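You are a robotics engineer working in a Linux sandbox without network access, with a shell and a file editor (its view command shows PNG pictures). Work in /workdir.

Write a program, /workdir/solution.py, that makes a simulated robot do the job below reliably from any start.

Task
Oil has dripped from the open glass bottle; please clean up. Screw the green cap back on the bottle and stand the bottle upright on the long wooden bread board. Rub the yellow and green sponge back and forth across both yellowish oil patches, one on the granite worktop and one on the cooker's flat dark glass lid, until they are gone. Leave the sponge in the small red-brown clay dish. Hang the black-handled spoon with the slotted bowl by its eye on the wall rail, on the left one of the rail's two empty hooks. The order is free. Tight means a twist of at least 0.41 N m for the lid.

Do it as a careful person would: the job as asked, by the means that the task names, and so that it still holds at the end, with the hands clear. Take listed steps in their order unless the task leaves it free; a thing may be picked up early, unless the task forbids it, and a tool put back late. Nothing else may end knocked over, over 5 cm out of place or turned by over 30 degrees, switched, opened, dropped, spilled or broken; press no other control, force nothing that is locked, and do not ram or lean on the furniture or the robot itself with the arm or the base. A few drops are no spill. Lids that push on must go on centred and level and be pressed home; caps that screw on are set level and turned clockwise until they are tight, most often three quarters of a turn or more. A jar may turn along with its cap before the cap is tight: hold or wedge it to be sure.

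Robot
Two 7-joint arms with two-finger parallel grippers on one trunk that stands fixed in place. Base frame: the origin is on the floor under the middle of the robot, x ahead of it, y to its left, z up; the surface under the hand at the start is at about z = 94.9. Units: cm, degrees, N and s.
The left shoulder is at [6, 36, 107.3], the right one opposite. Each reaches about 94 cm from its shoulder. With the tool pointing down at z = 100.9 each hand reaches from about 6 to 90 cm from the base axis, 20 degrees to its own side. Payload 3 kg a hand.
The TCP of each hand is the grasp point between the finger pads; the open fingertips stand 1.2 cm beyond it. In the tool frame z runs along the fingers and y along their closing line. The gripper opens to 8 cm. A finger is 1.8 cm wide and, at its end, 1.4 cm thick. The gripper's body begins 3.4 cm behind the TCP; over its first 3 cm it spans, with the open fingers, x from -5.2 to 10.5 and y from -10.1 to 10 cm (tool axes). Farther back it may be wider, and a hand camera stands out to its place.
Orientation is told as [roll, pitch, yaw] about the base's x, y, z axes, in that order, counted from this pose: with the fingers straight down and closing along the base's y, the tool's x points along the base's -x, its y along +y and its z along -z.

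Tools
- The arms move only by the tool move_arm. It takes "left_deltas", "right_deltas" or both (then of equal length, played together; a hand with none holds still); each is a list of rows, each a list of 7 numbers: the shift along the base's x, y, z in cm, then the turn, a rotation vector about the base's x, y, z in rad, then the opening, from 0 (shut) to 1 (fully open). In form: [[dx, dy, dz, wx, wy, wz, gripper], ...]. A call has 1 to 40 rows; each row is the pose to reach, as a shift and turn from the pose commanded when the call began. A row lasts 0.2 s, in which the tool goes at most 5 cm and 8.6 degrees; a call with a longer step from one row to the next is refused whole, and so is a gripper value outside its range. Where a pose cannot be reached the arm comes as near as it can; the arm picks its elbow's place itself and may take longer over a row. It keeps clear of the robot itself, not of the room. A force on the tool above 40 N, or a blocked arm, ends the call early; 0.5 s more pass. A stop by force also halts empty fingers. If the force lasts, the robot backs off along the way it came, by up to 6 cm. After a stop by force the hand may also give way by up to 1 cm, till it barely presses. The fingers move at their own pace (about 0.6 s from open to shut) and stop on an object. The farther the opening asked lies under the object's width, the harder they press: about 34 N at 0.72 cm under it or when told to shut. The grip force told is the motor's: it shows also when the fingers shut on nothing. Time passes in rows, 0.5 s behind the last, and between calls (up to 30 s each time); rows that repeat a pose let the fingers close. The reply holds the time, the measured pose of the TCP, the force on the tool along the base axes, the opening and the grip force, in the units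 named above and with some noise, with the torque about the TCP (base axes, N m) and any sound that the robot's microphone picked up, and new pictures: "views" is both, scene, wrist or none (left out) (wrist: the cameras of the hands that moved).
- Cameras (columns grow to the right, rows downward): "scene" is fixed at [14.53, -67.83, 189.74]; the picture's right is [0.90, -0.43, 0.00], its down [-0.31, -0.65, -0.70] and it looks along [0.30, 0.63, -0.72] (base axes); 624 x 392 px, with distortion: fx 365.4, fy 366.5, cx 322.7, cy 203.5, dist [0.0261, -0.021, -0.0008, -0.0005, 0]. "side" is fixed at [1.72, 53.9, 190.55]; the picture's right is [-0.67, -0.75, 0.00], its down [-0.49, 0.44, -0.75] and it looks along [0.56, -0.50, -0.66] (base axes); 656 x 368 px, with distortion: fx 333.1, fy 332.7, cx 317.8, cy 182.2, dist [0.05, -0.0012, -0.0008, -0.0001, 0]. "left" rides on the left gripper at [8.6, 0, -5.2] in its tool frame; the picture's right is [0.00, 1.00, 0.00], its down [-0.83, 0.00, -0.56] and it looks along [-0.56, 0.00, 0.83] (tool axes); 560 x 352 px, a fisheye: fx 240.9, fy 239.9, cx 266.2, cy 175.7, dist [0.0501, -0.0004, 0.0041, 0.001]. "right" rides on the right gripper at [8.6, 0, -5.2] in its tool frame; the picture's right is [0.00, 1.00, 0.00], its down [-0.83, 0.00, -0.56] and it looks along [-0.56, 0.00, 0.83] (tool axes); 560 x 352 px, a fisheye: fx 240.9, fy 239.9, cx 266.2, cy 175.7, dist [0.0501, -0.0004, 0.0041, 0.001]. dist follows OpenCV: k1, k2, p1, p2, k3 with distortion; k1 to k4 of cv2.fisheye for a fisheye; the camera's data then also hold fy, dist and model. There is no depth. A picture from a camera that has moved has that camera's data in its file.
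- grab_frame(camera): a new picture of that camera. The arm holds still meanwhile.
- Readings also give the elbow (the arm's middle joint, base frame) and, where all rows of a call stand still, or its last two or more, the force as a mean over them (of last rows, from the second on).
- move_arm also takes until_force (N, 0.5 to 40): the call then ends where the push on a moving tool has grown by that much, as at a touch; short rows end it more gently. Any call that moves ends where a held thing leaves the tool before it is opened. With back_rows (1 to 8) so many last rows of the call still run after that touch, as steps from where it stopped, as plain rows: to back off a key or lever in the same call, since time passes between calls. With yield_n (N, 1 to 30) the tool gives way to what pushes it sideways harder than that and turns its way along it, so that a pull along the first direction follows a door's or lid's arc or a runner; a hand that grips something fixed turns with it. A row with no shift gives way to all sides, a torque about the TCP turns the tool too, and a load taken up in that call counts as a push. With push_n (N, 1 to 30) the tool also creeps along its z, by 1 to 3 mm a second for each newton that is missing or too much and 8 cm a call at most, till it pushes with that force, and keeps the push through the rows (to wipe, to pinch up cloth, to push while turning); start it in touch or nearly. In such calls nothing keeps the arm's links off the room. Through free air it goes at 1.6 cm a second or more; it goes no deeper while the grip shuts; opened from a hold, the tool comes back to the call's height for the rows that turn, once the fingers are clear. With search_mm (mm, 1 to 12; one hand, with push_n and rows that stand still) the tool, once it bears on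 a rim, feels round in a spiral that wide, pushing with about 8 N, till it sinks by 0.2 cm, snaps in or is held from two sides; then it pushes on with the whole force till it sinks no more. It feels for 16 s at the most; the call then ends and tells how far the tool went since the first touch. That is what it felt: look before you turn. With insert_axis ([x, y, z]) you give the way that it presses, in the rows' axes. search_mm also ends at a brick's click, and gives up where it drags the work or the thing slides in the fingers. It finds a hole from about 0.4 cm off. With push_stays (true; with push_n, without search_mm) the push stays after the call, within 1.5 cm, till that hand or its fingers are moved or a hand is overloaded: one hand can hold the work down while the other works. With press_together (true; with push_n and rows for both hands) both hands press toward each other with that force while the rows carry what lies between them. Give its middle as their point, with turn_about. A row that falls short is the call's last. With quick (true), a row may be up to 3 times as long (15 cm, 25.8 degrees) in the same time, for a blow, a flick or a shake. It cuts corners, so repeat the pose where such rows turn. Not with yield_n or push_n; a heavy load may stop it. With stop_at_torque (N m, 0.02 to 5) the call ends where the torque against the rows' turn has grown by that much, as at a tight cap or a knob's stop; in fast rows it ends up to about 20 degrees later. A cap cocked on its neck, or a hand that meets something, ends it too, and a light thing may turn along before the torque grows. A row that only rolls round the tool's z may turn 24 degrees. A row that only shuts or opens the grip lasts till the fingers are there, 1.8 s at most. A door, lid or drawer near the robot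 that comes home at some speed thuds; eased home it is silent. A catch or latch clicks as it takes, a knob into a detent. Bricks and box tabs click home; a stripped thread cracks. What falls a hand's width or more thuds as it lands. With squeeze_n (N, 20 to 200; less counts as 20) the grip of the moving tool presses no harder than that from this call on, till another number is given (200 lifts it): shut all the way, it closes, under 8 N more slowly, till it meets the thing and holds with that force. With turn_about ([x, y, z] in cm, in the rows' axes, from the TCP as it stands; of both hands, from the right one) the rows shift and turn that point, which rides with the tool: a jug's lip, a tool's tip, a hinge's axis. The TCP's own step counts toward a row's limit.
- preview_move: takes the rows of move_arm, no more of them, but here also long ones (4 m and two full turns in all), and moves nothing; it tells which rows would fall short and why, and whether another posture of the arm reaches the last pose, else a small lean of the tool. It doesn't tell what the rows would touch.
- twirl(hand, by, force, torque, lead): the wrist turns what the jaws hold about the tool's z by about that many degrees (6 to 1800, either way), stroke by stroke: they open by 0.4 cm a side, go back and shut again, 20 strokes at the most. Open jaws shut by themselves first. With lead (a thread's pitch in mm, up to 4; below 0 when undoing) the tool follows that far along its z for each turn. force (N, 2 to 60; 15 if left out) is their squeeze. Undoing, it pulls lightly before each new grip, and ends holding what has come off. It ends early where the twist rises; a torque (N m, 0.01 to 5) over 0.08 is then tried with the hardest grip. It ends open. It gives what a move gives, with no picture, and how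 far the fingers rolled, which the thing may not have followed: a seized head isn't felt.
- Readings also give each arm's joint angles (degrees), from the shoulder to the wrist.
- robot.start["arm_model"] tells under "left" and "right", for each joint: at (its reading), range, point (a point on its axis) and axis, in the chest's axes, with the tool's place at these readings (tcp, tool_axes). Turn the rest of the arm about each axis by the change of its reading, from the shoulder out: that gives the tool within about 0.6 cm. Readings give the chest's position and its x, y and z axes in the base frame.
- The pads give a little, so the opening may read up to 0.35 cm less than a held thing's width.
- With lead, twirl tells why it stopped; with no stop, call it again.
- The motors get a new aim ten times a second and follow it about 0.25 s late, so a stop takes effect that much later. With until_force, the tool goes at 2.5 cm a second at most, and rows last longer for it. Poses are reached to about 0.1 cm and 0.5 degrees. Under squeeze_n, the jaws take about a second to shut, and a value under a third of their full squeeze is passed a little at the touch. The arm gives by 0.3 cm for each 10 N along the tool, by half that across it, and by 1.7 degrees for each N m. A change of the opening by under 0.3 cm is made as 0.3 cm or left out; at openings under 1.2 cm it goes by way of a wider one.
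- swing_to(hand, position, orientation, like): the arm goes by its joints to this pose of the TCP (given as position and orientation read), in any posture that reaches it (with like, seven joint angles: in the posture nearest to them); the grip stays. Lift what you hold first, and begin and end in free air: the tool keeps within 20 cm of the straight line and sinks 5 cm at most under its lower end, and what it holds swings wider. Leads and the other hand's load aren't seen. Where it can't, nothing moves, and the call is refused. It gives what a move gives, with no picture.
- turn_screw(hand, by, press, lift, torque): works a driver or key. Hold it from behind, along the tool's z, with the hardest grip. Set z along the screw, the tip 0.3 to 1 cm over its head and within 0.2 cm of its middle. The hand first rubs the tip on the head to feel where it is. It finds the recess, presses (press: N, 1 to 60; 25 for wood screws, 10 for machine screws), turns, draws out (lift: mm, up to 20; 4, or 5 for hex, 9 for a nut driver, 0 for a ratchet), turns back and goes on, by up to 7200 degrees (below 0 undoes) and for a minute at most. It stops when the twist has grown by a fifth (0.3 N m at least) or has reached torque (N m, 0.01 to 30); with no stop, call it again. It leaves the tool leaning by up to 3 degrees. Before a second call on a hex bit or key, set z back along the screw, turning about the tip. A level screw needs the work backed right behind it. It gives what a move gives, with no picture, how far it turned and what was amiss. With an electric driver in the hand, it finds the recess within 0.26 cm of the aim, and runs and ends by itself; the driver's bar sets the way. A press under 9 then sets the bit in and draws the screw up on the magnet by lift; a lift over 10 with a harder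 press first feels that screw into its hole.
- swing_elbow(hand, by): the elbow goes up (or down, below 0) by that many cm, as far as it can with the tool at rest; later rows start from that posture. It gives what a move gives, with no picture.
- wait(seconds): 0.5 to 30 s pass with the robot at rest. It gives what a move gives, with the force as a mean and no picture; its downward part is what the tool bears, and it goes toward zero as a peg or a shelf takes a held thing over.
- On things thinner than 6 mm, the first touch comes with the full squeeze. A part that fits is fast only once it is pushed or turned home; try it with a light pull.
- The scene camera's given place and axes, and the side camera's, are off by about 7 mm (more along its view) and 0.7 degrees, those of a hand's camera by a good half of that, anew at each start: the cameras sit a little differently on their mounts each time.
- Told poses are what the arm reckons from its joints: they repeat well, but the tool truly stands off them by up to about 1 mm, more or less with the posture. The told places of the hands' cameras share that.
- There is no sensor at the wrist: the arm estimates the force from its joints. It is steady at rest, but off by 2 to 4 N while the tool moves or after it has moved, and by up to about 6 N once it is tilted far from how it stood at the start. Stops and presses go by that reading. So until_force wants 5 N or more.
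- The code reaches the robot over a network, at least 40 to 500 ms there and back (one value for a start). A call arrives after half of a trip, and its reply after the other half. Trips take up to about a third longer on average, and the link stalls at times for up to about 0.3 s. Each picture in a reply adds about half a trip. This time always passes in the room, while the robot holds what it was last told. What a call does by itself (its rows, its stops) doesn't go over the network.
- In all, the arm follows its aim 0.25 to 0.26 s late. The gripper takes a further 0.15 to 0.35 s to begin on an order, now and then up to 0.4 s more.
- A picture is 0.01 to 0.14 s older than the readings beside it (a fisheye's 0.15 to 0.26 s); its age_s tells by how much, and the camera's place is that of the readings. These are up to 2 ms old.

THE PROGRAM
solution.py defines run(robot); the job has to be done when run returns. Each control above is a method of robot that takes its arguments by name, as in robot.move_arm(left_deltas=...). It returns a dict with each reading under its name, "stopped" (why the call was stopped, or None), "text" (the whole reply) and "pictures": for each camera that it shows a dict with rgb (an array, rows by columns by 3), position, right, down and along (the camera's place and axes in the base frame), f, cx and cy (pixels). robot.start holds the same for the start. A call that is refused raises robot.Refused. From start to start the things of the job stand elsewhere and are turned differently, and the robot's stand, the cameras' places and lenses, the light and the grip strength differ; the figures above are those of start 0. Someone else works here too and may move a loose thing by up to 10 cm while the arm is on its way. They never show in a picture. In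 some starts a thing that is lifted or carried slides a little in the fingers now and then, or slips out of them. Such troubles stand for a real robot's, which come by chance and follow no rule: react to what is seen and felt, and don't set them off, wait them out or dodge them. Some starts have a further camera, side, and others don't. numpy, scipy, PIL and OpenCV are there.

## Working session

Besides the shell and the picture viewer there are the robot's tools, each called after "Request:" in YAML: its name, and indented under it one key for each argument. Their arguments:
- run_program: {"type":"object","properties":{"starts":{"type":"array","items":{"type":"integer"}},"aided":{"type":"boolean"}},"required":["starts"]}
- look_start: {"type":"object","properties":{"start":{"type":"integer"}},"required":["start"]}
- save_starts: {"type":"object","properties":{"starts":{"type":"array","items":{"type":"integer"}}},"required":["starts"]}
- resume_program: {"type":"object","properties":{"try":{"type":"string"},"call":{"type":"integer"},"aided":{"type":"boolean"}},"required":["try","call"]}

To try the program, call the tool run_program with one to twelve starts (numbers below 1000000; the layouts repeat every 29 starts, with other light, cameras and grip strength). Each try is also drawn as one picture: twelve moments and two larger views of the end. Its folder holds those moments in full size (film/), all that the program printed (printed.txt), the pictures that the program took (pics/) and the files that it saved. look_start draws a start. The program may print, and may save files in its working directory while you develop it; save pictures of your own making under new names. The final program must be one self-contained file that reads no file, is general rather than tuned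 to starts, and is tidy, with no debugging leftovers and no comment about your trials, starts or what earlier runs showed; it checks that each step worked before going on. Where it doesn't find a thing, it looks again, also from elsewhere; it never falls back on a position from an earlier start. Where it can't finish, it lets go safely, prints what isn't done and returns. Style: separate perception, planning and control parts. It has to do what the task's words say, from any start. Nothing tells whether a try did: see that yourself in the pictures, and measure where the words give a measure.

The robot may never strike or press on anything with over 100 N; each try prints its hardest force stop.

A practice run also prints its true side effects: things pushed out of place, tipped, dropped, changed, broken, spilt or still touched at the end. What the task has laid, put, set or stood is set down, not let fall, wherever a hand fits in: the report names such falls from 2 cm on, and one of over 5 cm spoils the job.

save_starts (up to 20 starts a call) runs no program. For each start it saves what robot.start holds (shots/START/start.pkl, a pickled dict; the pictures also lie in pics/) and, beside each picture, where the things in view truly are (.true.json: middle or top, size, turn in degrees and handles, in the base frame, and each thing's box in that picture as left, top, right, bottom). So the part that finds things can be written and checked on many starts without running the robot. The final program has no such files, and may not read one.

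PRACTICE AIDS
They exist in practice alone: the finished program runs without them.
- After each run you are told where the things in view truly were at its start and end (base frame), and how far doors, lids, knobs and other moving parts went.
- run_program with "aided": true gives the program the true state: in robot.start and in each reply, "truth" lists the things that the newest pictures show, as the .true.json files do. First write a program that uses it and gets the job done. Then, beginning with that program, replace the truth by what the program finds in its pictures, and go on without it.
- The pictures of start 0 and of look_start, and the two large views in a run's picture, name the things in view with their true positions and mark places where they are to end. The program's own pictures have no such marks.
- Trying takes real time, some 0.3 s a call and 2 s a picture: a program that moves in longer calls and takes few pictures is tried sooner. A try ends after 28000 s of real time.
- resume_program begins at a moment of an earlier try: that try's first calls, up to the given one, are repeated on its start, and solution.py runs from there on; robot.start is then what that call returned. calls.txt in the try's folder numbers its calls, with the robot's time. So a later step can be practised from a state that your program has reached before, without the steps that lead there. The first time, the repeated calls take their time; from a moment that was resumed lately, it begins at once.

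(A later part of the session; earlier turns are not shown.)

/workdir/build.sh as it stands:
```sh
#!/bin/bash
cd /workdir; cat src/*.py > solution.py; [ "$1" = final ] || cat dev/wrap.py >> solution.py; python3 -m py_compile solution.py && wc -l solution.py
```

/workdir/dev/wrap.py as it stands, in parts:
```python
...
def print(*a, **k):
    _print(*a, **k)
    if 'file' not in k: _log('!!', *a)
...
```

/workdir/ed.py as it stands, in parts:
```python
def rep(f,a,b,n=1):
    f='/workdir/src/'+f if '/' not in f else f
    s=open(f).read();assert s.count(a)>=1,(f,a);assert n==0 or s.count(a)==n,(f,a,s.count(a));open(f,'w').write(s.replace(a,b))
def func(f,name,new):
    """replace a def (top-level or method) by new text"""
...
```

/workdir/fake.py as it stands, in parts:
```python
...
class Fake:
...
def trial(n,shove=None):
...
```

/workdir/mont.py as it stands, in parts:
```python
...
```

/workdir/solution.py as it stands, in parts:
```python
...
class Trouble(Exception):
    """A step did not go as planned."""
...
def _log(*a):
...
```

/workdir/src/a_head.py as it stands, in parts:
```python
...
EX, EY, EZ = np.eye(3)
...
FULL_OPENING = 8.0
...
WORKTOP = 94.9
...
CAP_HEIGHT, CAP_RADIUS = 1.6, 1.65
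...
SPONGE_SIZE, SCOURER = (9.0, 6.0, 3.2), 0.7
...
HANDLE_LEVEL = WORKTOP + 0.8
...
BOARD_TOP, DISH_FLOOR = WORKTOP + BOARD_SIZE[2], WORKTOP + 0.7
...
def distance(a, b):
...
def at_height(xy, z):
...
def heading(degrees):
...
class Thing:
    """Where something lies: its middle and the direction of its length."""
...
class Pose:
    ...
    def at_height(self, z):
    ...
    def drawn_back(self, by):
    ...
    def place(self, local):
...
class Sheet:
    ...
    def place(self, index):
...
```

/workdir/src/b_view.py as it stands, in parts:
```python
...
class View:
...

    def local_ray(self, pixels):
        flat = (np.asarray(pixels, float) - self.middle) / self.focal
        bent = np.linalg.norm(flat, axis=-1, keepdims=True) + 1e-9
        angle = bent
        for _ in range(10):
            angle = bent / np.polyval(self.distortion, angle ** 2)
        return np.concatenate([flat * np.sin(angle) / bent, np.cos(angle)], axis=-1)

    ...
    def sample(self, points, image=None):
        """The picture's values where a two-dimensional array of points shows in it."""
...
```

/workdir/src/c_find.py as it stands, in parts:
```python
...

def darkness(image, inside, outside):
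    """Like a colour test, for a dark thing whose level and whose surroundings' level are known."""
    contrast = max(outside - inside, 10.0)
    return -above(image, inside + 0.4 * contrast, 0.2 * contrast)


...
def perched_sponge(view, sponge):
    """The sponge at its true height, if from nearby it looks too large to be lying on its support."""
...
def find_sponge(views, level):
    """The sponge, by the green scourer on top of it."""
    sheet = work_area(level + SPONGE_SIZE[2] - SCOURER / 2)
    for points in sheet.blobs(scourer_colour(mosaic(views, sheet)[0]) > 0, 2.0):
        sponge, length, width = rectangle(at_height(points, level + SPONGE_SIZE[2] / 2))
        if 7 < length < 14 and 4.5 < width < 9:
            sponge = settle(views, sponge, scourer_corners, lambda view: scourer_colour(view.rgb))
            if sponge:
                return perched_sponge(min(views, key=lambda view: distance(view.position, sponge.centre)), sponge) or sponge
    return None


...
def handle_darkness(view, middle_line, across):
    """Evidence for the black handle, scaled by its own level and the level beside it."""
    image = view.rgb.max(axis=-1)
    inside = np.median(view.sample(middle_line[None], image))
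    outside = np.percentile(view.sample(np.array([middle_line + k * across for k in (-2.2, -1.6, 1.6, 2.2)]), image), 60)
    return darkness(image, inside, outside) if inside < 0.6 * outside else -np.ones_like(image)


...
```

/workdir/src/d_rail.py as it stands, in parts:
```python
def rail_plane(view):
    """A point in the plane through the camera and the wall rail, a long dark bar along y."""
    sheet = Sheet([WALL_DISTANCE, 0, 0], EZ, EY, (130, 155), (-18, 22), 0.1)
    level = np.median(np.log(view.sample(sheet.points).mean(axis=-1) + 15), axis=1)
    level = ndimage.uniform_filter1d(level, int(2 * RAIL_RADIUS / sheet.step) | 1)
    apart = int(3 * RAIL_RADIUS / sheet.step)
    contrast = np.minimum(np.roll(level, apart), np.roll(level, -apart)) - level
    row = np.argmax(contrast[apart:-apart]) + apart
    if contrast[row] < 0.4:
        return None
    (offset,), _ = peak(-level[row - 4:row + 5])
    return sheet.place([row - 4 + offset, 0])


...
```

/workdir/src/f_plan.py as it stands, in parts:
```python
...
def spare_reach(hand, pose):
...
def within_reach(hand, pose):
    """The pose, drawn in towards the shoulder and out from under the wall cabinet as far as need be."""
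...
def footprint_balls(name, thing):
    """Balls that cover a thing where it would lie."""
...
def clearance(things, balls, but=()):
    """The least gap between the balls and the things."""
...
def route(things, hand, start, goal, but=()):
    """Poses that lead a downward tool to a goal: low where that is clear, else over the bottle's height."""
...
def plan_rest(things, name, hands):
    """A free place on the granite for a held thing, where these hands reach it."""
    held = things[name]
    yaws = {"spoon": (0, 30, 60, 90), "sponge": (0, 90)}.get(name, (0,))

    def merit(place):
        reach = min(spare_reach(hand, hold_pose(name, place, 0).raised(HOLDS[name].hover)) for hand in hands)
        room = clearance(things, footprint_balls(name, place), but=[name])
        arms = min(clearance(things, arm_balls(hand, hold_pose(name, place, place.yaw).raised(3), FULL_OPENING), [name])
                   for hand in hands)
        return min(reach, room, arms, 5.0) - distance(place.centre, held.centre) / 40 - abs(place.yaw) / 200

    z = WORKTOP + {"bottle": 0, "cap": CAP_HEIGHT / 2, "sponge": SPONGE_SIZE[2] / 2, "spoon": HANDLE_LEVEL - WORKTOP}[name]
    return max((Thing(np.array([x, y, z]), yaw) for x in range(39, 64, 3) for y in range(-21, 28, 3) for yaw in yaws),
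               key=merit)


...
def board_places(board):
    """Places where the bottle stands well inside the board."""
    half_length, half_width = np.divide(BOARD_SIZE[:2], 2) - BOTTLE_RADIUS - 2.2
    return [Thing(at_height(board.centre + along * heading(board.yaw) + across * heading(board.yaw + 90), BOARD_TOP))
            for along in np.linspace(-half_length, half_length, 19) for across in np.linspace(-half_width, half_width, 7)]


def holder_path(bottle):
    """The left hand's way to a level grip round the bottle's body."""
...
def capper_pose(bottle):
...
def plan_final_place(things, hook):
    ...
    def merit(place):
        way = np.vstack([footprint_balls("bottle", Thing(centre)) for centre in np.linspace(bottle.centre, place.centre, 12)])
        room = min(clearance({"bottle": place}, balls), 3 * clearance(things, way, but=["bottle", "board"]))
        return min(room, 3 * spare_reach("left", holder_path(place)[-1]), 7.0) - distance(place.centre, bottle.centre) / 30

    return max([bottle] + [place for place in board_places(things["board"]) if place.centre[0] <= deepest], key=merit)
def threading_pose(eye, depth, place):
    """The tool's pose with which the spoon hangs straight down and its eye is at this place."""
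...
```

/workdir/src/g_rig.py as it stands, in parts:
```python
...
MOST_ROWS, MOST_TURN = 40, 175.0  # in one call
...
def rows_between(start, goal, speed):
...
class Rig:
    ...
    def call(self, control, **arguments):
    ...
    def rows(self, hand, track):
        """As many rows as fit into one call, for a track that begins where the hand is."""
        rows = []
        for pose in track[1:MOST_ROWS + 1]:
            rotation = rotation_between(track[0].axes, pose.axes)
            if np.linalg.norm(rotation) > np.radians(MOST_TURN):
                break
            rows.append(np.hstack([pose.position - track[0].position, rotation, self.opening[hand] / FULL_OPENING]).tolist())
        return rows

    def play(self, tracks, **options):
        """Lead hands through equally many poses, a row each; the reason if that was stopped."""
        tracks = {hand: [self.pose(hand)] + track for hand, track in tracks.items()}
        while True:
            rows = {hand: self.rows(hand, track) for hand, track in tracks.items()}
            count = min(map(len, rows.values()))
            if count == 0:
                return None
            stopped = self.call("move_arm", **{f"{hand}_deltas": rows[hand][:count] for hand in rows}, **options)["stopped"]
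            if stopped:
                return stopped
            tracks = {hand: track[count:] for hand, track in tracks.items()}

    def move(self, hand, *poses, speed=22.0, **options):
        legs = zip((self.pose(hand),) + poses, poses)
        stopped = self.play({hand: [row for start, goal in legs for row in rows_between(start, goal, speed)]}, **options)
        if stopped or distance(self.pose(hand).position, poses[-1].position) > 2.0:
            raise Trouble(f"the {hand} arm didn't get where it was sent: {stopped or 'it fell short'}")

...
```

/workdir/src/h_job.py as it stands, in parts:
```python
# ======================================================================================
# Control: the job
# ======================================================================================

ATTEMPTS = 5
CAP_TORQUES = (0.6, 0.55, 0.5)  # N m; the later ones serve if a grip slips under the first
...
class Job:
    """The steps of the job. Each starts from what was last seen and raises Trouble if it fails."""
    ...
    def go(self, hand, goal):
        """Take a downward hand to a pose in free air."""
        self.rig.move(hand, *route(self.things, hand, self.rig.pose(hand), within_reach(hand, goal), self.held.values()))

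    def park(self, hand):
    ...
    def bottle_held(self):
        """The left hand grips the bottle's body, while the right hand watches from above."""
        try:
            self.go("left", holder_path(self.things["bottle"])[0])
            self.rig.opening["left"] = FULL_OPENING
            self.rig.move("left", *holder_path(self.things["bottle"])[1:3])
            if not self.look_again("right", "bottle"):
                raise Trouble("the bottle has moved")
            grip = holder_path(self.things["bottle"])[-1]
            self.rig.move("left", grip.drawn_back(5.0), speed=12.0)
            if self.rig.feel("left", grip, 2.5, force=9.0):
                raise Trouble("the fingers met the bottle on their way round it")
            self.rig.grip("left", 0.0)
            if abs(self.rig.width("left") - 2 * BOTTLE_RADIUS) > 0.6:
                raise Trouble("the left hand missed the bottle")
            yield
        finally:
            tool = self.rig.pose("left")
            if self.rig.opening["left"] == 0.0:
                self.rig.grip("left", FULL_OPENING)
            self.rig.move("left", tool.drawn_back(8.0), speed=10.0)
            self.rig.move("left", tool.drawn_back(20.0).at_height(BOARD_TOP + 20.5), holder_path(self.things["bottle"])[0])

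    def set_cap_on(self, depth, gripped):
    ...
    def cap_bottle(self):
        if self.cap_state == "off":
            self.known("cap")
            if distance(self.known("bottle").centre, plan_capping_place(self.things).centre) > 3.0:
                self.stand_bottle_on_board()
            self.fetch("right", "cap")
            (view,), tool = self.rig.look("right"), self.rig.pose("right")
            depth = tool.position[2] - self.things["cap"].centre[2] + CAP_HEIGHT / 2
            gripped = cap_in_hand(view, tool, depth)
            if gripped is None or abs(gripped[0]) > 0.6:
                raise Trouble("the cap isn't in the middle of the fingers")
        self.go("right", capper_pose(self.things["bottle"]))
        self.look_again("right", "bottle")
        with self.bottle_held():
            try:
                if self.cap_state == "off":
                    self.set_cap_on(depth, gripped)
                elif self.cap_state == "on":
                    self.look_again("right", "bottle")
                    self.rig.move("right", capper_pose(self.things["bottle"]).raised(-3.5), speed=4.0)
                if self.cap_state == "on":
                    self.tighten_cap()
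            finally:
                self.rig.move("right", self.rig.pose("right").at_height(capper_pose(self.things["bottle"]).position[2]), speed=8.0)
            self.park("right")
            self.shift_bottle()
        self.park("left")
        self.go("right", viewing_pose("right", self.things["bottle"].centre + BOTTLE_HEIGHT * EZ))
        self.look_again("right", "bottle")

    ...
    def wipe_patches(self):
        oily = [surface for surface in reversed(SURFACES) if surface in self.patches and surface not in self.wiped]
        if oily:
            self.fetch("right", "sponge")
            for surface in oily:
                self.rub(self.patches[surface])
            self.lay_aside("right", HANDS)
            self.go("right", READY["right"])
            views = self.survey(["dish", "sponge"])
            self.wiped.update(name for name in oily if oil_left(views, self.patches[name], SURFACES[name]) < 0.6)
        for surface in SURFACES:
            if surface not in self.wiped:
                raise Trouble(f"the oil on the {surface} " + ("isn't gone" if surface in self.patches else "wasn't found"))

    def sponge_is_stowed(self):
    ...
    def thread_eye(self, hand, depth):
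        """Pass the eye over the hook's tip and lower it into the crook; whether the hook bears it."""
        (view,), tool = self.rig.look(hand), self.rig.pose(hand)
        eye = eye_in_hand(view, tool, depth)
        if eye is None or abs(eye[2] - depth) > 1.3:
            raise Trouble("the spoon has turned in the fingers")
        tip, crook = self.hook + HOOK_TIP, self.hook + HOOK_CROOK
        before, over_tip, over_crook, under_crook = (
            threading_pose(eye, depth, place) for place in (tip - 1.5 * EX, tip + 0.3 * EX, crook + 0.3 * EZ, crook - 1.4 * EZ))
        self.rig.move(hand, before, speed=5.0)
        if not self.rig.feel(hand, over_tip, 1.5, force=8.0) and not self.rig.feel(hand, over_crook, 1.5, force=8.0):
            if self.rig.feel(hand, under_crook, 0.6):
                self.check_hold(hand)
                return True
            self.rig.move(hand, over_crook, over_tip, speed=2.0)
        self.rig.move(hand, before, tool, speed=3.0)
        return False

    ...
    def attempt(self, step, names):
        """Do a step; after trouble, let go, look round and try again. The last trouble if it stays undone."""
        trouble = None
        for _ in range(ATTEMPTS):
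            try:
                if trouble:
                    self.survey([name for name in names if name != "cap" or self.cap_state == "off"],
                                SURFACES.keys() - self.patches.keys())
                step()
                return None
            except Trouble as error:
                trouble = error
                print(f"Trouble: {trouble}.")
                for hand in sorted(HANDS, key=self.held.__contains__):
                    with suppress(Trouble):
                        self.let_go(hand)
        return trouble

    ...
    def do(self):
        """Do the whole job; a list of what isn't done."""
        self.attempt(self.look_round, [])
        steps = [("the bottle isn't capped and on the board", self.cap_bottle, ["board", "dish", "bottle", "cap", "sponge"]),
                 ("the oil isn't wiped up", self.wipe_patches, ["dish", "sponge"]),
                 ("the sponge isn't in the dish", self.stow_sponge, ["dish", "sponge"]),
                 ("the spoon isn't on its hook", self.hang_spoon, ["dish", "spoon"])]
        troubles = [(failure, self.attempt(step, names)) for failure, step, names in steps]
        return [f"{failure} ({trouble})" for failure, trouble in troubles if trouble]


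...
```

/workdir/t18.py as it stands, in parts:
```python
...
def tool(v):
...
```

```bash
cd /workdir && cat fake.py; cat ed.py; cat lg.sh; cat dv.py
```

```text
import dv,sys
from dv import *
exec(open('dev/kin0.py').read().split('class Cam')[0])
import warnings;warnings.simplefilter('ignore')
class Fake:
    class Refused(Exception):pass
    def __init__(s,n,shove=None):
        st=pickle.load(open(f'shots/{n}/start.pkl','rb'));s.c={h:Chain(st,h) for h in HANDS};s.q={h:s.c[h].at.copy() for h in HANDS}
        s.P={h:Pose(*s.c[h].fk(s.q[h])[:2]) for h in HANDS};s.w={h:8. for h in HANDS};s.t=0;s.held={};s.notes=[];s.m=99;s.gap=(99,);s.n=0;s.aa=(99,)
        T=truth(n);o=np.array(T['6']['top'])-[84.8,-13,137.1];s.o=o
        c=np.array(T['sponge']['corners'])[:,:2];e=max(c[1]-c[0],c[2]-c[1],key=np.linalg.norm)
        s.T=dict(bottle=Thing(at_height(T['bottle']['centre'],WORKTOP)),cap=Thing(o+[52,-15,95.7]),sponge=Thing(at_height(T['sponge']['centre'],96.5),wrap(bearing(e),180)),dish=Thing(at_height(T['dish']['centre'],98.5)),board=Thing(at_height(T['board']['centre'],96.2),T['board']['yaw']),spoon=Thing(np.array(T['spoon']['centre'])-[8.25,0,0]))
        if shove: s.T[shove[0]].centre+=shove[1]
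        s.start=s.reply(None)
    def reply(s,stopped):
        r=dict(stopped=stopped,time=s.t,pictures={h:None for h in HANDS})
        for h in HANDS:r.update({h+'_position':s.P[h].position.copy(),h+'_orientation':Rotation.from_matrix(s.P[h].axes@DOWN).as_euler('xyz',degrees=True),h+'_grip_width':s.w[h]})
        return r
    def where(s):
        import traceback;return '/'.join(f.name for f in traceback.extract_stack() if 'h_job' in f.filename)[15:]
    def balls(s,h):
        p,R,P,A=s.c[h].fk(s.q[h]);b=A[5]*(-SIDE[h])
        L=[(*(P[1]+t*(P[3]-P[1])),7) for t in(.5,1)]+[(*(P[3]+t*(P[5]-P[3])),6) for t in(.3,.6,1)]+[(*(P[5]+8*b+t*unit(P[3]-P[5])),5) for t in(0,7,14)]
        return np.vstack([arm_balls(h,s.P[h],s.w[h])[:-3],L])
    def move_arm(s,left_deltas=None,right_deltas=None,**k):
        D={h:np.array(d) for h,d in zip(HANDS,(left_deltas,right_deltas)) if d is not None};P0=dict(s.P);s.t+=.8;s.n+=1
        for h,d in D.items():
            assert 1<=len(d)<=40;z=np.vstack([np.zeros(7),d]);assert np.linalg.norm(np.diff(z[:,:3],axis=0),axis=1).max()<=5
            r=Rotation.from_rotvec(z[:,3:6]);assert (r[1:]*r[:-1].inv()).magnitude().max()<.15 and np.linalg.norm(np.diff(z[:,3:6],axis=0),axis=1).max()<.15+9*('x' in sys.argv),(s.where(),z)
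            g=d[0,6]*8
            if g>0:
                if h in s.held and s.held[h][0]=='spoon' and s.P[h].position[2]>120: s.hung=True
                s.held.pop(h,None);s.w[h]=g
            elif h not in s.held:
                n=min(HOLDS,key=lambda n:distance(s.T[n].centre[:2],s.P[h].position[:2])+99*(n=='cap' and h=='left' and s.P[h].position[2]>100));t=s.T[n]
                s.held[h]=(n,(t.centre-s.P[h].position)@s.P[h].axes,t.yaw-tool_yaw(h,s.P[h]));s.w[h]=dict(bottle=2.6 if s.P[h].position[2]>112 else 6.5,cap=3.2,sponge=2.4,spoon=1.5)[n]
        for i in range(len(d)):
            s.t+=.2
            for h,d in D.items():
                s.P[h]=Pose(P0[h].position+d[i,:3],Rotation.from_rotvec(d[i,3:6]).as_matrix()@P0[h].axes)
                c=s.c[h];s.q[h],ok=c.ik(s.q[h],s.P[h].position,s.P[h].axes,margin=0)
                m=min((s.q[h]-c.lim[:,0]).min(),(c.lim[:,1]-s.q[h]).min());s.m=min(s.m,m)
                if (not ok or m<3) and (h,s.where()) not in [x[:2] for x in s.notes]:s.notes.append((h,s.where(),ok,s.q[h].round(),s.P[h].position.round()))
                if h in s.held:
                    n,off,dy=s.held[h];s.T[n]=Thing(s.P[h].place(off),dy+tool_yaw(h,s.P[h]))
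                b=s.balls(h);near=distance(s.P[h].position[:2],s.T['bottle'].centre[:2])<6
                g=clearance({'bottle':s.T['bottle']},b[19:] if near else b)
                if g<s.gap[0]:s.gap=(round(g,1),h,s.where())
                b2=s.balls(OTHER[h]);g=(distance(b[:,None,:3],b2[:,:3])-b[:,3:]-b2[:,3]).min()
                if g<s.aa[0]:s.aa=(round(g,1),h,s.where())
                if 'until_force' in k and h in s.held and d[-1,2]<-1.2:
                    z=s.T[n].centre[2];xy=s.T[n].centre
                    lv=BOARD_TOP if outside(s.T['board'],(23,10),xy)<0 else DISH_FLOOR if distance(xy[:2],s.T['dish'].centre[:2])<3 else WORKTOP
                    rest=dict(bottle=lv,sponge=lv+1.6,cap=lv+.8 if z<110 else 121.1,spoon=lv+.8 if z<110 else 136.5-7.55)[n]
                    if z<=rest:
                        s.P[h]=s.P[h].raised(rest-z);s.T[n].centre[2]=rest;return s.reply('force')
        return s.reply(None)
    def twirl(s,hand,**k):
        s.held.pop(hand,None);s.w[hand]=5;s.t+=36;s.P[hand]=Pose(s.P[hand].position-.3*EZ,turn(EZ,84)@s.P[hand].axes);s.q[hand][6]-=84;return dict(s.reply('the twist at the wrist rose to the torque asked for'),**{'fingers rolled':264})
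def trial(n,shove=None):
    r=Fake(n,shove);cp=lambda k:Thing(r.T[k].centre.copy(),r.T[k].yaw)
    dv.View=lambda *a:None;dv.Rig.calibrate=lambda s,v:None
    for k in PRISMS: setattr(dv,'find_'+k,lambda *a,k=k:cp(k))
    dv.find_capped_bottle=lambda *a:cp('bottle');dv.find_past_load=lambda v,k,b:cp(k);dv.find_hook=lambda v:r.o+[85,-13,142.6]
    dv.find_patch=lambda v,l:circle(4.5)+r.o+([50,-47,94.9] if l else [40,-10,94.9]);dv.oil_left=lambda *a:0;dv.spoon_hangs=lambda *a:True
    dv.cap_in_hand=lambda v,t,d:np.array([0,0,d]);dv.eye_in_hand=lambda v,t,d:np.array([6.75,0,d])
    j=Job(r);t=time.time();u=j.do()
    print(n,shove or '',u,'t%.0f calls %d margin %.0f'%(r.t,r.n,r.m),'bottle',(r.T['bottle'].centre-r.T['board'].centre)[:2].round(),*r.gap,'|',*r.aa,r.notes,'%.0fs'%(time.time()-t))
if __name__=='__main__':
    for n in [int(a) for a in sys.argv[1:] if a!='x']: trial(n)
def rep(f,a,b,n=1):
    f='/workdir/src/'+f if '/' not in f else f
    s=open(f).read();assert s.count(a)>=1,(f,a);assert n==0 or s.count(a)==n,(f,a,s.count(a));open(f,'w').write(s.replace(a,b))
def func(f,name,new):
    """replace a def (top-level or method) by new text"""
    import re
    f='/workdir/src/'+f;L=open(f).read().split('\n')
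    i=[k for k,l in enumerate(L) if re.match(r'\s*def %s\('%name,l)];assert len(i)==1,(name,i);i=i[0]
    ind=len(L[i])-len(L[i].lstrip());j=i+1
    while j<len(L) and (not L[j].strip() or len(L[j])-len(L[j].lstrip())>ind): j+=1
    k=j
    while not L[j-1].strip(): j-=1
    if new.strip(): L[i:j]=new.strip('\n').split('\n')
    else: L[i:k]=[]
    open(f,'w').write('\n'.join(L))
# lg.sh run from to [width]
awk -v a=$2 -v b=$3 '/^[0-9]/{n=$1} n>=a&&n<=b' runs/$1/log.txt | grep -vE 'T (cup|dial|knob|button|drawer)' | sed -E 's/, /,/g; s/ M \[[^]]*\]//; s/ q \[[^]]*\]//; s/stopped in row ([0-9]+) \([a-z]+ hand\): the force on the tool changed.*/TOUCH\1/; s/; the commanded pose.*//; s/  +/ /g; s/\[ /[/g; s/ \]/]/g; s/(cap_bottle|wipe_patches|stow_sponge|hang_spoon|look_round|stand_bottle_on_board)\///g' | cut -c1-${4:-200}
import glob,json,os,sys,time,pickle
for f in sorted(glob.glob('/workdir/src/*.py')): exec(compile(open(f).read(),f,'exec'))
from mont import mont
np.set_printoptions(precision=2,suppress=True,linewidth=200)
def load(f):
    f=f[:-4] if f.endswith('.png') else f
    d=json.load(open(f+'.json'));d['rgb']=cv2.imread(f+'.png')[...,::-1].copy();return d
def V(f,m=None):
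    h='left' if 'left' in os.path.basename(f) else 'right'
    return View(h,load(f),np.zeros(6) if m is None else m[h])
def u8(a): 
    a=np.clip(a,0,255).astype(np.uint8)
    return np.ascontiguousarray(a[...,::-1]) if a.ndim==3 else cv2.cvtColor(a,cv2.COLOR_GRAY2BGR)
def truth(s):
    T={}
    for f in glob.glob(f'/workdir/shots/{s%29}/pics/*.true.json'):
        for t in json.load(open(f))['things']: T[t['name'].split()[-1]]=t
    return T
def pics(d): return sorted(glob.glob(f'{d}/pics/*_left.png')+glob.glob(f'{d}/pics/*_right.png'))
def survey(d,pat='00[0-6]'):
    fs=sorted(glob.glob(f'{d}/pics/{pat}_[lr]*.png')) if '004_' in d else pics(d)[2:10]
    c=f'{d}/cal.pkl'.replace('/','_');c='v/'+c
    if os.path.exists(c): m,bal=pickle.load(open(c,'rb'))
    else:
        vs=[V(f) for f in fs];m=calibrate_mounts(vs) if len(vs)>2 else {h:np.zeros(6) for h in HANDS};bal={h:calibrate_balance([v for v in vs if v.hand==h]) for h in HANDS};pickle.dump((m,bal),open(c,'wb'))
    def mk(f):
        f=f if '/' in f else f'{d}/pics/{f}'
        h='left' if 'left' in os.path.basename(f) else 'right';return View(h,load(f),m[h],bal[h])
    return [mk(f) for f in fs],mk

def listing(d):
    for f in pics(d):
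        j=json.load(open(f[:-4]+'.json'));print(os.path.basename(f),np.array(j['position']),np.array(j['along']))
def near(d,p,r=3):
    return [f for f in pics(d) if distance(json.load(open(f[:-4]+'.json'))['position'],p)<r]
def surveys(d):
    P=pics(d);first=json.load(open(P[2][:-4]+'.json'))['position']
    return [P[P.index(f):P.index(f)+8] for f in near(d,first,1.0)]
```

```bash
cd /workdir && cat > fuzz.py <<'EOF'
import sys,io,contextlib
seed,count=int(sys.argv[1]),int(sys.argv[2]);sys.argv=['f','x']
import fake,dv
from fake import *
rng=np.random.default_rng(seed)
def free(T,name):
    t=T[name];b=footprint_balls(name,t)
    if name=='board': return True
    if (b[:,0]-b[:,3]).min()<27+T['_o'][0] or (b[:,1]-b[:,3]).min()<-32+T['_o'][1]: return False
    return clearance({k:v for k,v in T.items() if k not in(name,'_o')},b)>0.3
for k in range(count):
    n=int(rng.integers(29));name=rng.choice(['bottle','bottle','cap','sponge','dish','spoon'])
    r=Fake(n)
    for _ in range(50):
        v=(heading(rng.uniform(0,360))*rng.uniform(4,10)).round(1)
        T={k:Thing(t.centre.copy(),t.yaw) for k,t in r.T.items()};T['_o']=r.o;T[name].centre+=v
        if free(T,name):break
    else: continue
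    o=io.StringIO()
    try:
        with contextlib.redirect_stdout(o): trial(n,(str(name),v))
    except Exception as e:
        import traceback;print(n,name,v,'EXC',traceback.format_exc()[-400:]);continue
    s=o.getvalue();import re
    g=float(re.search(r'\] (-?[\d.]+) (left|right)',s).group(1));aa=float(re.search(r'\| (-?[\d.]+)',s).group(1))
    bad='Trouble' in s or g<1.0 or aa<0.5 or 'False' in s
    print(s.strip().replace('array','')[:700] if bad else f'{n} {name} ok',flush=True)
EOF
(python3 fuzz.py 1 70 > v/f1.txt 2>&1 & python3 fuzz.py 2 70 > v/f2.txt 2>&1; wait); grep -c ' ok$' v/f1.txt v/f2.txt; grep -hv ' ok$' v/f1.txt v/f2.txt | cut -c1-420
```

```text
v/f1.txt:70
v/f2.txt:70
```

```bash
cd /workdir && cp -r src v/src_bak_010 && sed -i '/global DBG/d' src/*.py && awk 'length>120{print FILENAME":"FNR": "length}' src/*.py; python3 -m pyflakes src/*.py 2>&1 | head -3; python3 - <<'EOF'
import re,glob,ast
s=''.join(open(f).read() for f in sorted(glob.glob('src/*.py')))
t=ast.parse(s)
names=set()
for n in ast.walk(t):
    if isinstance(n,(ast.FunctionDef,ast.ClassDef)): names.add(n.name)
    if isinstance(n,ast.Name) and isinstance(n.ctx,ast.Store): names.add(n.id)
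    if isinstance(n,ast.alias): names.add(n.asname or n.name)
    if isinstance(n,ast.arg): names.add(n.arg)
print([n for n in names if len(re.findall(r'\b'+n+r'\b',s))<2])
EOF
```

```text
src/c_find.py:204: 124
src/c_find.py:258: 121
src/f_plan.py:188: 123
src/f_plan.py:208: 122
src/f_plan.py:281: 126
src/f_plan.py:283: 123
src/g_rig.py:54: 125
src/g_rig.py:65: 124
src/g_rig.py:72: 121
src/h_job.py:103: 121
src/h_job.py:235: 123
src/h_job.py:296: 131
src/h_job.py:328: 123
src/h_job.py:355: 128
src/h_job.py:419: 125
python3.13: No module named pyflakes
['ray']
```

```bash
cd /workdir && grep -n "local_ray\|\.ray(" src/*.py; python3 - <<'EOF'
from ed import *
func('b_view.py','ray','')
func('b_view.py','local_ray','')
rep('c_find.py','''                return perched_sponge(min(views, key=lambda view: distance(view.position, sponge.centre)), sponge) or sponge
''','''                closest = min(views, key=lambda view: distance(view.position, sponge.centre))
                return perched_sponge(closest, sponge) or sponge
''')
rep('c_find.py','''    outside = np.percentile(view.sample(np.array([middle_line + k * across for k in (-2.2, -1.6, 1.6, 2.2)]), image), 60)
    return darkness(image, inside, outside) if inside < 0.6 * outside else -np.ones_like(image)
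''','''    side_lines = np.array([middle_line + apart * across for apart in (-2.2, -1.6, 1.6, 2.2)])
    beside = np.percentile(view.sample(side_lines, image), 60)
    return darkness(image, inside, beside) if inside < 0.6 * beside else -np.ones_like(image)
''')
rep('c_find.py','''def darkness(image, inside, outside):''','''def darkness(image, inside, beside):''')
rep('c_find.py','''max(outside - inside, 10.0)''','''max(beside - inside, 10.0)''')
rep('d_rail.py','''def rail_plane(view):''','''# ======================================================================================
# Perception: the wall rail
# ======================================================================================

def rail_plane(view):''')
rep('f_plan.py','''    z = WORKTOP + {"bottle": 0, "cap": CAP_HEIGHT / 2, "sponge": SPONGE_SIZE[2] / 2, "spoon": HANDLE_LEVEL - WORKTOP}[name]
''','''    z = {"bottle": WORKTOP, "cap": WORKTOP + CAP_HEIGHT / 2, "sponge": WORKTOP + SPONGE_SIZE[2] / 2,
         "spoon": HANDLE_LEVEL}[name]
''')
rep('f_plan.py','''            for along in np.linspace(-half_length, half_length, 19) for across in np.linspace(-half_width, half_width, 7)]
''','''            for along in np.linspace(-half_length, half_length, 19)
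            for across in np.linspace(-half_width, half_width, 7)]
''')
rep('f_plan.py','''        way = np.vstack([footprint_balls("bottle", Thing(centre)) for centre in np.linspace(bottle.centre, place.centre, 12)])
        room = min(clearance({"bottle": place}, balls), 3 * clearance(things, way, but=["bottle", "board"]))
        return min(room, 3 * spare_reach("left", holder_path(place)[-1]), 7.0) - distance(place.centre, bottle.centre) / 30
''','''        way = np.vstack([footprint_balls("bottle", Thing(xyz)) for xyz in np.linspace(bottle.centre, place.centre, 12)])
        room = min(clearance({"bottle": place}, balls), 3 * clearance(things, way, but=["bottle", "board"]))
        reach = spare_reach("left", holder_path(place)[-1])
        return min(room, 3 * reach, 7.0) - distance(place.centre, bottle.centre) / 30
''')
rep('g_rig.py','''        rows = []
        for pose in track[1:MOST_ROWS + 1]:''','''        rows, gripper = [], self.opening[hand] / FULL_OPENING
        for pose in track[1:MOST_ROWS + 1]:''')
rep('g_rig.py','''rotation, self.opening[hand] / FULL_OPENING]).tolist())''','''rotation, gripper]).tolist())''')
rep('g_rig.py','''            stopped = self.call("move_arm", **{f"{hand}_deltas": rows[hand][:count] for hand in rows}, **options)["stopped"]
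''','''            deltas = {f"{hand}_deltas": rows[hand][:count] for hand in rows}
            stopped = self.call("move_arm", **deltas, **options)["stopped"]
''')
rep('g_rig.py','''        stopped = self.play({hand: [row for start, goal in legs for row in rows_between(start, goal, speed)]}, **options)
''','''        track = [row for start, goal in legs for row in rows_between(start, goal, speed)]
        stopped = self.play({hand: track}, **options)
''')
rep('h_job.py','''        self.rig.move(hand, *route(self.things, hand, self.rig.pose(hand), within_reach(hand, goal), self.held.values()))
''','''        start, goal = self.rig.pose(hand), within_reach(hand, goal)
        self.rig.move(hand, *route(self.things, hand, start, goal, self.held.values()))
''')
rep('h_job.py','''            self.rig.move("left", tool.drawn_back(20.0).at_height(BOARD_TOP + 20.5), holder_path(self.things["bottle"])[0])
''','''            clear = tool.drawn_back(20.0).at_height(BOARD_TOP + 20.5)
            self.rig.move("left", clear, holder_path(self.things["bottle"])[0])
''')
rep('h_job.py','''                self.rig.move("right", self.rig.pose("right").at_height(capper_pose(self.things["bottle"]).position[2]), speed=8.0)
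''','''                level = capper_pose(self.things["bottle"]).position[2]
                self.rig.move("right", self.rig.pose("right").at_height(level), speed=8.0)
''')
rep('h_job.py','''        before, over_tip, over_crook, under_crook = (
            threading_pose(eye, depth, place) for place in (tip - 1.5 * EX, tip + 0.3 * EX, crook + 0.3 * EZ, crook - 1.4 * EZ))
''','''        places = tip - 1.5 * EX, tip + 0.3 * EX, crook + 0.3 * EZ, crook - 1.4 * EZ
        before, over_tip, over_crook, under_crook = (threading_pose(eye, depth, place) for place in places)
''')
rep('h_job.py','''        steps = [("the bottle isn't capped and on the board", self.cap_bottle, ["board", "dish", "bottle", "cap", "sponge"]),
                 ("the oil isn't wiped up", self.wipe_patches, ["dish", "sponge"]),
                 ("the sponge isn't in the dish", self.stow_sponge, ["dish", "sponge"]),
                 ("the spoon isn't on its hook", self.hang_spoon, ["dish", "spoon"])]
''','''        steps = [
            ("the bottle isn't capped and on the board", self.cap_bottle, ["board", "dish", "bottle", "cap", "sponge"]),
            ("the oil isn't wiped up", self.wipe_patches, ["dish", "sponge"]),
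            ("the sponge isn't in the dish", self.stow_sponge, ["dish", "sponge"]),
            ("the spoon isn't on its hook", self.hang_spoon, ["dish", "spoon"]),
        ]
''')
rep('h_job.py','ATTEMPTS = 5','ATTEMPTS = 7')
rep('h_job.py','''            except Trouble as error:
''','''            except Exception as error:  # whatever went wrong, the hands have to be made safe
''')
EOF
awk 'length>120{print FILENAME":"FNR": "length}' src/*.py; ./build.sh; python3 fake.py x 0 17
```

```text
src/b_view.py:31:    def local_ray(self, pixels):
src/b_view.py:40:        return self.local_ray(pixels) @ self.axes.T
src/h_job.py:331: 123
1641 solution.py
0  [] t343 calls 122 margin 16 bottle [ 0. 10.] 3.4 left bottle/bottle_held | 6.0 right bottle/set_cap_on [] 2s
17  [] t331 calls 121 margin 4 bottle [ -4. -18.] 3.4 left bottle/bottle_held | 6.0 right bottle/set_cap_on [] 2s
```

```bash
cd /workdir && sed -n 331p src/h_job.py; python3 - <<'EOF'
from ed import *
rep('h_job.py','''                raise Trouble(f"the oil on the {surface} " + ("isn't gone" if surface in self.patches else "wasn't found"))
''','''                state = "isn't gone" if surface in self.patches else "wasn't found"
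                raise Trouble(f"the oil on the {surface} {state}")
''')
EOF
cat > dev/shove.py <<'EOF'
_att = Job.attempt
def _attempt(self, step, names):
    rng = np.random.default_rng(int(abs(self.rig.robot.start['left_position'][0]) * 100) + len(step.__name__))
    for name in {'cap_bottle': ['bottle', 'cap', 'board'], 'wipe_patches': ['sponge'], 'stow_sponge': ['sponge', 'dish'], 'hang_spoon': ['spoon']}.get(step.__name__, []):
        if name == 'board' and rng.random() < 0.5: continue
        for _ in range(100):
            v = heading(rng.uniform(0, 360)) * rng.uniform(7, 10)
            if name == 'board': v = np.array([rng.uniform(-3, 3), rng.choice([-9, 9]), 0])
            t = Thing(self.things[name].centre + v, self.things[name].yaw + (rng.uniform(-20, 20) if name in ('sponge', 'spoon') else 0))
            if name == 'board' or (t.centre[0] > 33 and t.centre[1] > -28 and clearance(self.things, footprint_balls(name, t), but=[name, 'oil']) > 0): break
        else: continue
        _log('!! shove', name, v); self.things[name] = t
    return _att(self, step, names)
Job.attempt = _attempt
EOF
./build.sh && cat dev/shove.py >> solution.py && python3 -m py_compile solution.py
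```

```text
                raise Trouble(f"the oil on the {surface} " + ("isn't gone" if surface in self.patches else "wasn't found"))
1642 solution.py
```

Request:
run_program:
  starts: [10007,10016,10025,10032]
  aided: true

```text
start 10007: the program ran to its end; ended at 468 s after 171 calls; force stops 0; side effects: none; picture: runs/010_start10007/film.png
truly, at the start (base frame, cm): screw-top oil bottle middle [46.3, 9.6, 107.3], turned -1.0 degrees; long bread board middle [70.0, -3.5, 95.7], turned -89.0 degrees; sponge middle [44.3, -19.3, 96.5]; small clay dish middle [44.3, 44.9, 96.8], turned 81.0 degrees; slotted spoon middle [66.6, 23.2, 95.7], turned -90.0 degrees; tool rail hook 6 top [84.8, -8.0, 137.1], turned -90.0 degrees
truly, at the end (base frame, cm): screw-top oil bottle middle [69.6, 6.3, 108.9], turned -29.0 degrees; long bread board middle [70.0, -3.5, 95.7], turned -89.0 degrees; sponge middle [44.3, 45.2, 97.4]; small clay dish middle [44.3, 45.1, 96.8], turned 81.0 degrees; slotted spoon middle [85.6, -8.0, 120.7], turned 101.0 degrees; tool rail hook 6 top [84.8, -8.0, 137.1], turned -90.0 degrees; oven dial middle [26.8, -39.0, 83.2], turned to 0.0 degrees (shut 0.0, open 240.0); cooker glass lid middle [49.1, -72.5, 94.0], turned to -0.0 degrees (shut 0.0, open 90.0); front left burner knob middle [26.8, -52.3, 83.2], turned to 0.0 degrees (shut 0.0, open 180.0); coffee cup middle [69.2, 58.6, 119.6], turned 71.0 degrees; serving spoon middle [85.0, -19.5, 119.6], turned -90.0 degrees; back left burner knob middle [26.8, -59.5, 83.2], turned to 0.0 degrees (shut 0.0, open 180.0); coffee cup middle [69.2, 61.9, 105.1], turned 7.0 degrees; middle burner knob middle [26.8, -66.8, 83.2], turned to 0.0 degrees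 (shut 0.0, open 180.0); coffee cup middle [71.5, 64.8, 117.2], turned -58.0 degrees
truly, parts that move: cooker glass lid turns from 0 (shut) to 90 (open) degrees: -0 at the start, -0 to -0 on the way, -0 at the end; oven dial turns from 0 (shut) to 240 (open) degrees: 0 at the start, 0 to 0 on the way, 0 at the end; front left burner knob turns from 0 (shut) to 180 (open) degrees: 0 at the start, 0 to 0 on the way, 0 at the end; back left burner knob turns from 0 (shut) to 180 (open) degrees: 0 at the start, 0 to 0 on the way, 0 at the end; middle burner knob turns from 0 (shut) to 180 (open) degrees: 0 at the start, 0 to 0 on the way, 0 at the end; microwave start button slides from 0 (shut) to 3 (open) mm: -0 at the start, -0 to -0 on the way, -0 at the end; microwave stop button slides from 0 (shut) to 3 (open) mm: -0 at the start, -0 to -0 on the way, -0 at the end; microwave time dial turns from 0 (shut) to 330 (open) degrees: -0 at the start, -0 to -0 on the way, -0 at the end
Trouble: the bottle isn't where it was.
Trouble: the spoon isn't where it was.
[]

start 10016: the program ran to its end; ended at 449 s after 174 calls; force stops 0; side effects: none; picture: runs/010_start10016/film.png
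truly, at the start (base frame, cm): screw-top oil bottle middle [34.7, 5.2, 107.3], turned -7.0 degrees; long bread board middle [70.0, -3.5, 95.7], turned -89.0 degrees; sponge middle [45.5, -19.9, 96.5]; small clay dish middle [47.4, 39.7, 96.8], turned 90.0 degrees; slotted spoon middle [66.6, 23.2, 95.7], turned -90.0 degrees; tool rail hook 6 top [84.8, -8.0, 137.1], turned -90.0 degrees
truly, at the end (base frame, cm): screw-top oil bottle middle [69.3, 7.8, 108.9], turned -34.0 degrees; long bread board middle [70.0, -3.5, 95.7], turned -89.0 degrees; sponge middle [47.4, 39.7, 97.4]; small clay dish middle [47.4, 39.7, 96.8], turned 90.0 degrees; slotted spoon middle [85.1, -8.0, 120.7], turned 100.0 degrees; tool rail hook 6 top [84.8, -8.0, 137.1], turned -90.0 degrees; oven dial middle [26.8, -39.0, 83.2], turned to 0.0 degrees (shut 0.0, open 240.0); cooker glass lid middle [49.1, -72.5, 94.0], turned to -0.0 degrees (shut 0.0, open 90.0); coffee cup middle [69.2, 58.6, 119.6], turned 71.0 degrees; serving spoon middle [85.0, -19.5, 119.6], turned -90.0 degrees; coffee cup middle [69.2, 61.9, 105.1], turned 7.0 degrees; coffee cup middle [71.5, 64.8, 117.2], turned -58.0 degrees
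truly, parts that move: oven dial turns from 0 (shut) to 240 (open) degrees: 0 at the start, 0 to 0 on the way, 0 at the end; top green drawer slides from 0 (shut) to 390 (open) mm: 0 at the start, 0 to 0 on the way, 0 at the end; cooker glass lid turns from 0 (shut) to 90 (open) degrees: -0 at the start, -0 to -0 on the way, -0 at the end; front left burner knob turns from 0 (shut) to 180 (open) degrees: 0 at the start, 0 to 0 on the way, 0 at the end; back left burner knob turns from 0 (shut) to 180 (open) degrees: 0 at the start, 0 to 0 on the way, 0 at the end; microwave start button slides from 0 (shut) to 3 (open) mm: -0 at the start, -0 to -0 on the way, -0 at the end; microwave stop button slides from 0 (shut) to 3 (open) mm: -0 at the start, -0 to -0 on the way, -0 at the end; microwave time dial turns from 0 (shut) to 330 (open) degrees: -0 at the start, -0 to -0 on the way, -0 at the end
Trouble: the cap isn't where it was.
Trouble: the sponge isn't where it was.
[]

start 10025: the program ran to its end; ended at 572 s after 222 calls; force stops 0; side effects: none; picture: runs/010_start10025/film.png
truly, at the start (base frame, cm): screw-top oil bottle middle [34.4, 6.0, 107.3], turned -138.0 degrees; long bread board middle [70.0, -8.5, 95.7], turned -89.0 degrees; sponge middle [33.6, -25.1, 96.5]; small clay dish middle [49.4, 42.5, 96.8], turned 142.0 degrees; slotted spoon middle [66.6, 18.2, 95.7], turned -90.0 degrees; tool rail hook 6 top [84.8, -13.0, 137.1], turned -90.0 degrees
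truly, at the end (base frame, cm): screw-top oil bottle middle [69.8, 3.2, 108.9], turned -166.0 degrees; long bread board middle [70.0, -8.5, 95.7], turned -89.0 degrees; sponge middle [49.5, 42.8, 97.3]; small clay dish middle [49.4, 42.7, 96.8], turned 143.0 degrees; slotted spoon middle [84.9, -13.1, 120.7], turned 104.0 degrees; tool rail hook 6 top [84.8, -13.0, 137.1], turned -90.0 degrees; oven dial middle [26.8, -44.0, 83.2], turned to 0.0 degrees (shut 0.0, open 240.0); coffee cup middle [69.2, 53.6, 119.6], turned 71.0 degrees; cooker glass lid middle [49.1, -77.5, 94.0], turned to -0.0 degrees (shut 0.0, open 90.0); front left burner knob middle [26.8, -57.3, 83.2], turned to 0.0 degrees (shut 0.0, open 180.0); serving spoon middle [85.0, -24.5, 119.6], turned -90.0 degrees; back left burner knob middle [26.8, -64.5, 83.2], turned to 0.0 degrees (shut 0.0, open 180.0); microwave time dial middle [62.1, 71.2, 111.9], turned to -0.0 degrees (shut 0.0, open 330.0); coffee cup middle [69.2, 56.9, 105.1], turned 7.0 degrees; coffee cup middle [71.5, 59.8, 117.2], turned -58.0 degrees; microwave stop button middle [60.2, 72.6, 105.4], slid to -0.0 (shut 0.0, open 0.3)
truly, parts that move: microwave stop button slides from 0 (shut) to 3 (open) mm: -0 at the start, -0 to -0 on the way, -0 at the end; microwave start button slides from 0 (shut) to 3 (open) mm: -0 at the start, -0 to -0 on the way, -0 at the end; top green drawer slides from 0 (shut) to 390 (open) mm: 0 at the start, 0 to 0 on the way, 0 at the end; cooker glass lid turns from 0 (shut) to 90 (open) degrees: -0 at the start, -0 to -0 on the way, -0 at the end; microwave time dial turns from 0 (shut) to 330 (open) degrees: -0 at the start, -0 to -0 on the way, -0 at the end; front left burner knob turns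 from 0 (shut) to 180 (open) degrees: 0 at the start, 0 to 0 on the way, 0 at the end; oven dial turns from 0 (shut) to 240 (open) degrees: 0 at the start, 0 to 0 on the way, 0 at the end; back left burner knob turns from 0 (shut) to 180 (open) degrees: 0 at the start, 0 to 0 on the way, 0 at the end
Trouble: the sponge isn't where it was.
Trouble: the sponge isn't in the right hand as it should be.
Trouble: the sponge isn't where it was.
Trouble: the spoon isn't where it was.
[]

start 10032: the program ran to its end; ended at 594 s after 248 calls; force stops 0; side effects: none; picture: runs/010_start10032/film.png
truly, at the start (base frame, cm): screw-top oil bottle middle [40.3, 16.9, 107.3], turned -64.0 degrees; long bread board middle [70.0, -3.5, 95.7], turned -89.0 degrees; sponge middle [40.1, -18.4, 96.5]; small clay dish middle [50.6, 45.8, 96.8], turned 169.0 degrees; slotted spoon middle [66.6, 23.2, 95.7], turned -90.0 degrees; tool rail hook 6 top [84.8, -8.0, 137.1], turned -90.0 degrees
truly, at the end (base frame, cm): screw-top oil bottle middle [69.9, 8.1, 108.9], turned -91.0 degrees; long bread board middle [70.0, -3.5, 95.7], turned -89.0 degrees; sponge middle [50.7, 47.4, 97.4]; small clay dish middle [50.7, 47.3, 96.8], turned 170.0 degrees; slotted spoon middle [85.1, -8.0, 120.7], turned 100.0 degrees; tool rail hook 6 top [84.8, -8.0, 137.1], turned -90.0 degrees; oven dial middle [26.8, -39.0, 83.2], turned to 0.0 degrees (shut 0.0, open 240.0); cooker glass lid middle [49.2, -72.5, 94.0], turned to -0.0 degrees (shut 0.0, open 90.0); front left burner knob middle [26.8, -52.3, 83.2], turned to 0.0 degrees (shut 0.0, open 180.0); coffee cup middle [69.2, 58.6, 119.6], turned 71.0 degrees; back left burner knob middle [26.8, -59.5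, 83.2], turned to 0.0 degrees (shut 0.0, open 180.0); serving spoon middle [85.1, -19.5, 119.6], turned -90.0 degrees; coffee cup middle [69.1, 61.9, 105.1], turned 7.0 degrees; coffee cup middle [71.4, 64.8, 117.2], turned -58.0 degrees
truly, parts that move: top green drawer slides from 0 (shut) to 390 (open) mm: 0 at the start, 0 to 0 on the way, 0 at the end; oven dial turns from 0 (shut) to 240 (open) degrees: 0 at the start, 0 to 0 on the way, 0 at the end; cooker glass lid turns from 0 (shut) to 90 (open) degrees: -0 at the start, -0 to -0 on the way, -0 at the end; microwave time dial turns from 0 (shut) to 330 (open) degrees: -0 at the start, -0 to -0 on the way, -0 at the end; microwave start button slides from 0 (shut) to 3 (open) mm: -0 at the start, -0 to -0 on the way, -0 at the end; microwave stop button slides from 0 (shut) to 3 (open) mm: -0 at the start, -0 to -0 on the way, -0 at the end; front left burner knob turns from 0 (shut) to 180 (open) degrees: 0 at the start, 0 to 0 on the way, 0 at the end; back left burner knob turns from 0 (shut) to 180 (open) degrees: 0 at the start, 0 to 0 on the way, 0 at the end
Trouble: the sponge doesn't lie flat in the dish.
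Trouble: the sponge isn't in the left hand as it should be.
Trouble: the spoon isn't where it was.
Trouble: the right arm didn't get where it was sent: it fell short.
[]
```

```bash
cd /workdir; for s in 10007 10016 10025 10032; do echo == $s; awk '/^[0-9]/{n=$1} /^!!/{print n": "$0}' runs/010_start$s/log.txt; done
```

```text
== 10007
16: !! shove bottle [-1.69 -8.21  0.  ]
16: !! shove cap [-0.43 -8.49  0.  ]
16: !! shove board [1.14 9.   0.  ]
19: !! Trouble: the bottle isn't where it was.
73: !! shove sponge [-4.4   7.06  0.  ]
108: !! shove sponge [-5.89 -3.92  0.  ]
108: !! shove dish [ 2.22 -6.68  0.  ]
125: !! shove spoon [ 9.15 -1.19  0.  ]
127: !! Trouble: the spoon isn't where it was.
167: !! []
== 10016
16: !! shove bottle [ 9.05 -1.    0.  ]
16: !! shove cap [-1.17 -8.02  0.  ]
16: !! shove board [-1.73 -9.    0.  ]
36: !! Trouble: the cap isn't where it was.
85: !! shove sponge [-7.41 -3.55  0.  ]
120: !! shove sponge [-3.48 -6.18  0.  ]
120: !! shove dish [-1.44  7.7   0.  ]
123: !! Trouble: the sponge isn't where it was.
148: !! shove spoon [-7.31 -1.3   0.  ]
170: !! []
== 10025
16: !! shove bottle [1.55 6.86 0.  ]
16: !! shove cap [ 3.37 -6.5   0.  ]
62: !! shove sponge [2.62 7.24 0.  ]
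64: !! Trouble: the sponge isn't where it was.
100: !! Trouble: the sponge isn't in the right hand as it should be.
148: !! shove sponge [-5.7  -4.49  0.  ]
148: !! shove dish [3.98 6.35 0.  ]
151: !! Trouble: the sponge isn't where it was.
176: !! shove spoon [1.55 6.86 0.  ]
178: !! Trouble: the spoon isn't where it was.
218: !! []
== 10032
16: !! shove bottle [ 6.09 -5.1   0.  ]
16: !! shove cap [3.19 7.04 0.  ]
16: !! shove board [ 2.27 -9.    0.  ]
64: !! shove sponge [3.95 6.71 0.  ]
99: !! shove sponge [ 3.07 -7.46  0.  ]
99: !! shove dish [7.07 0.95 0.  ]
116: !! Trouble: the sponge doesn't lie flat in the dish.
145: !! Trouble: the sponge isn't in the left hand as it should be.
170: !! shove spoon [0.49 9.31 0.  ]
172: !! Trouble: the spoon isn't where it was.
199: !! Trouble: the right arm didn't get where it was sent: it fell short.
244: !! []
```

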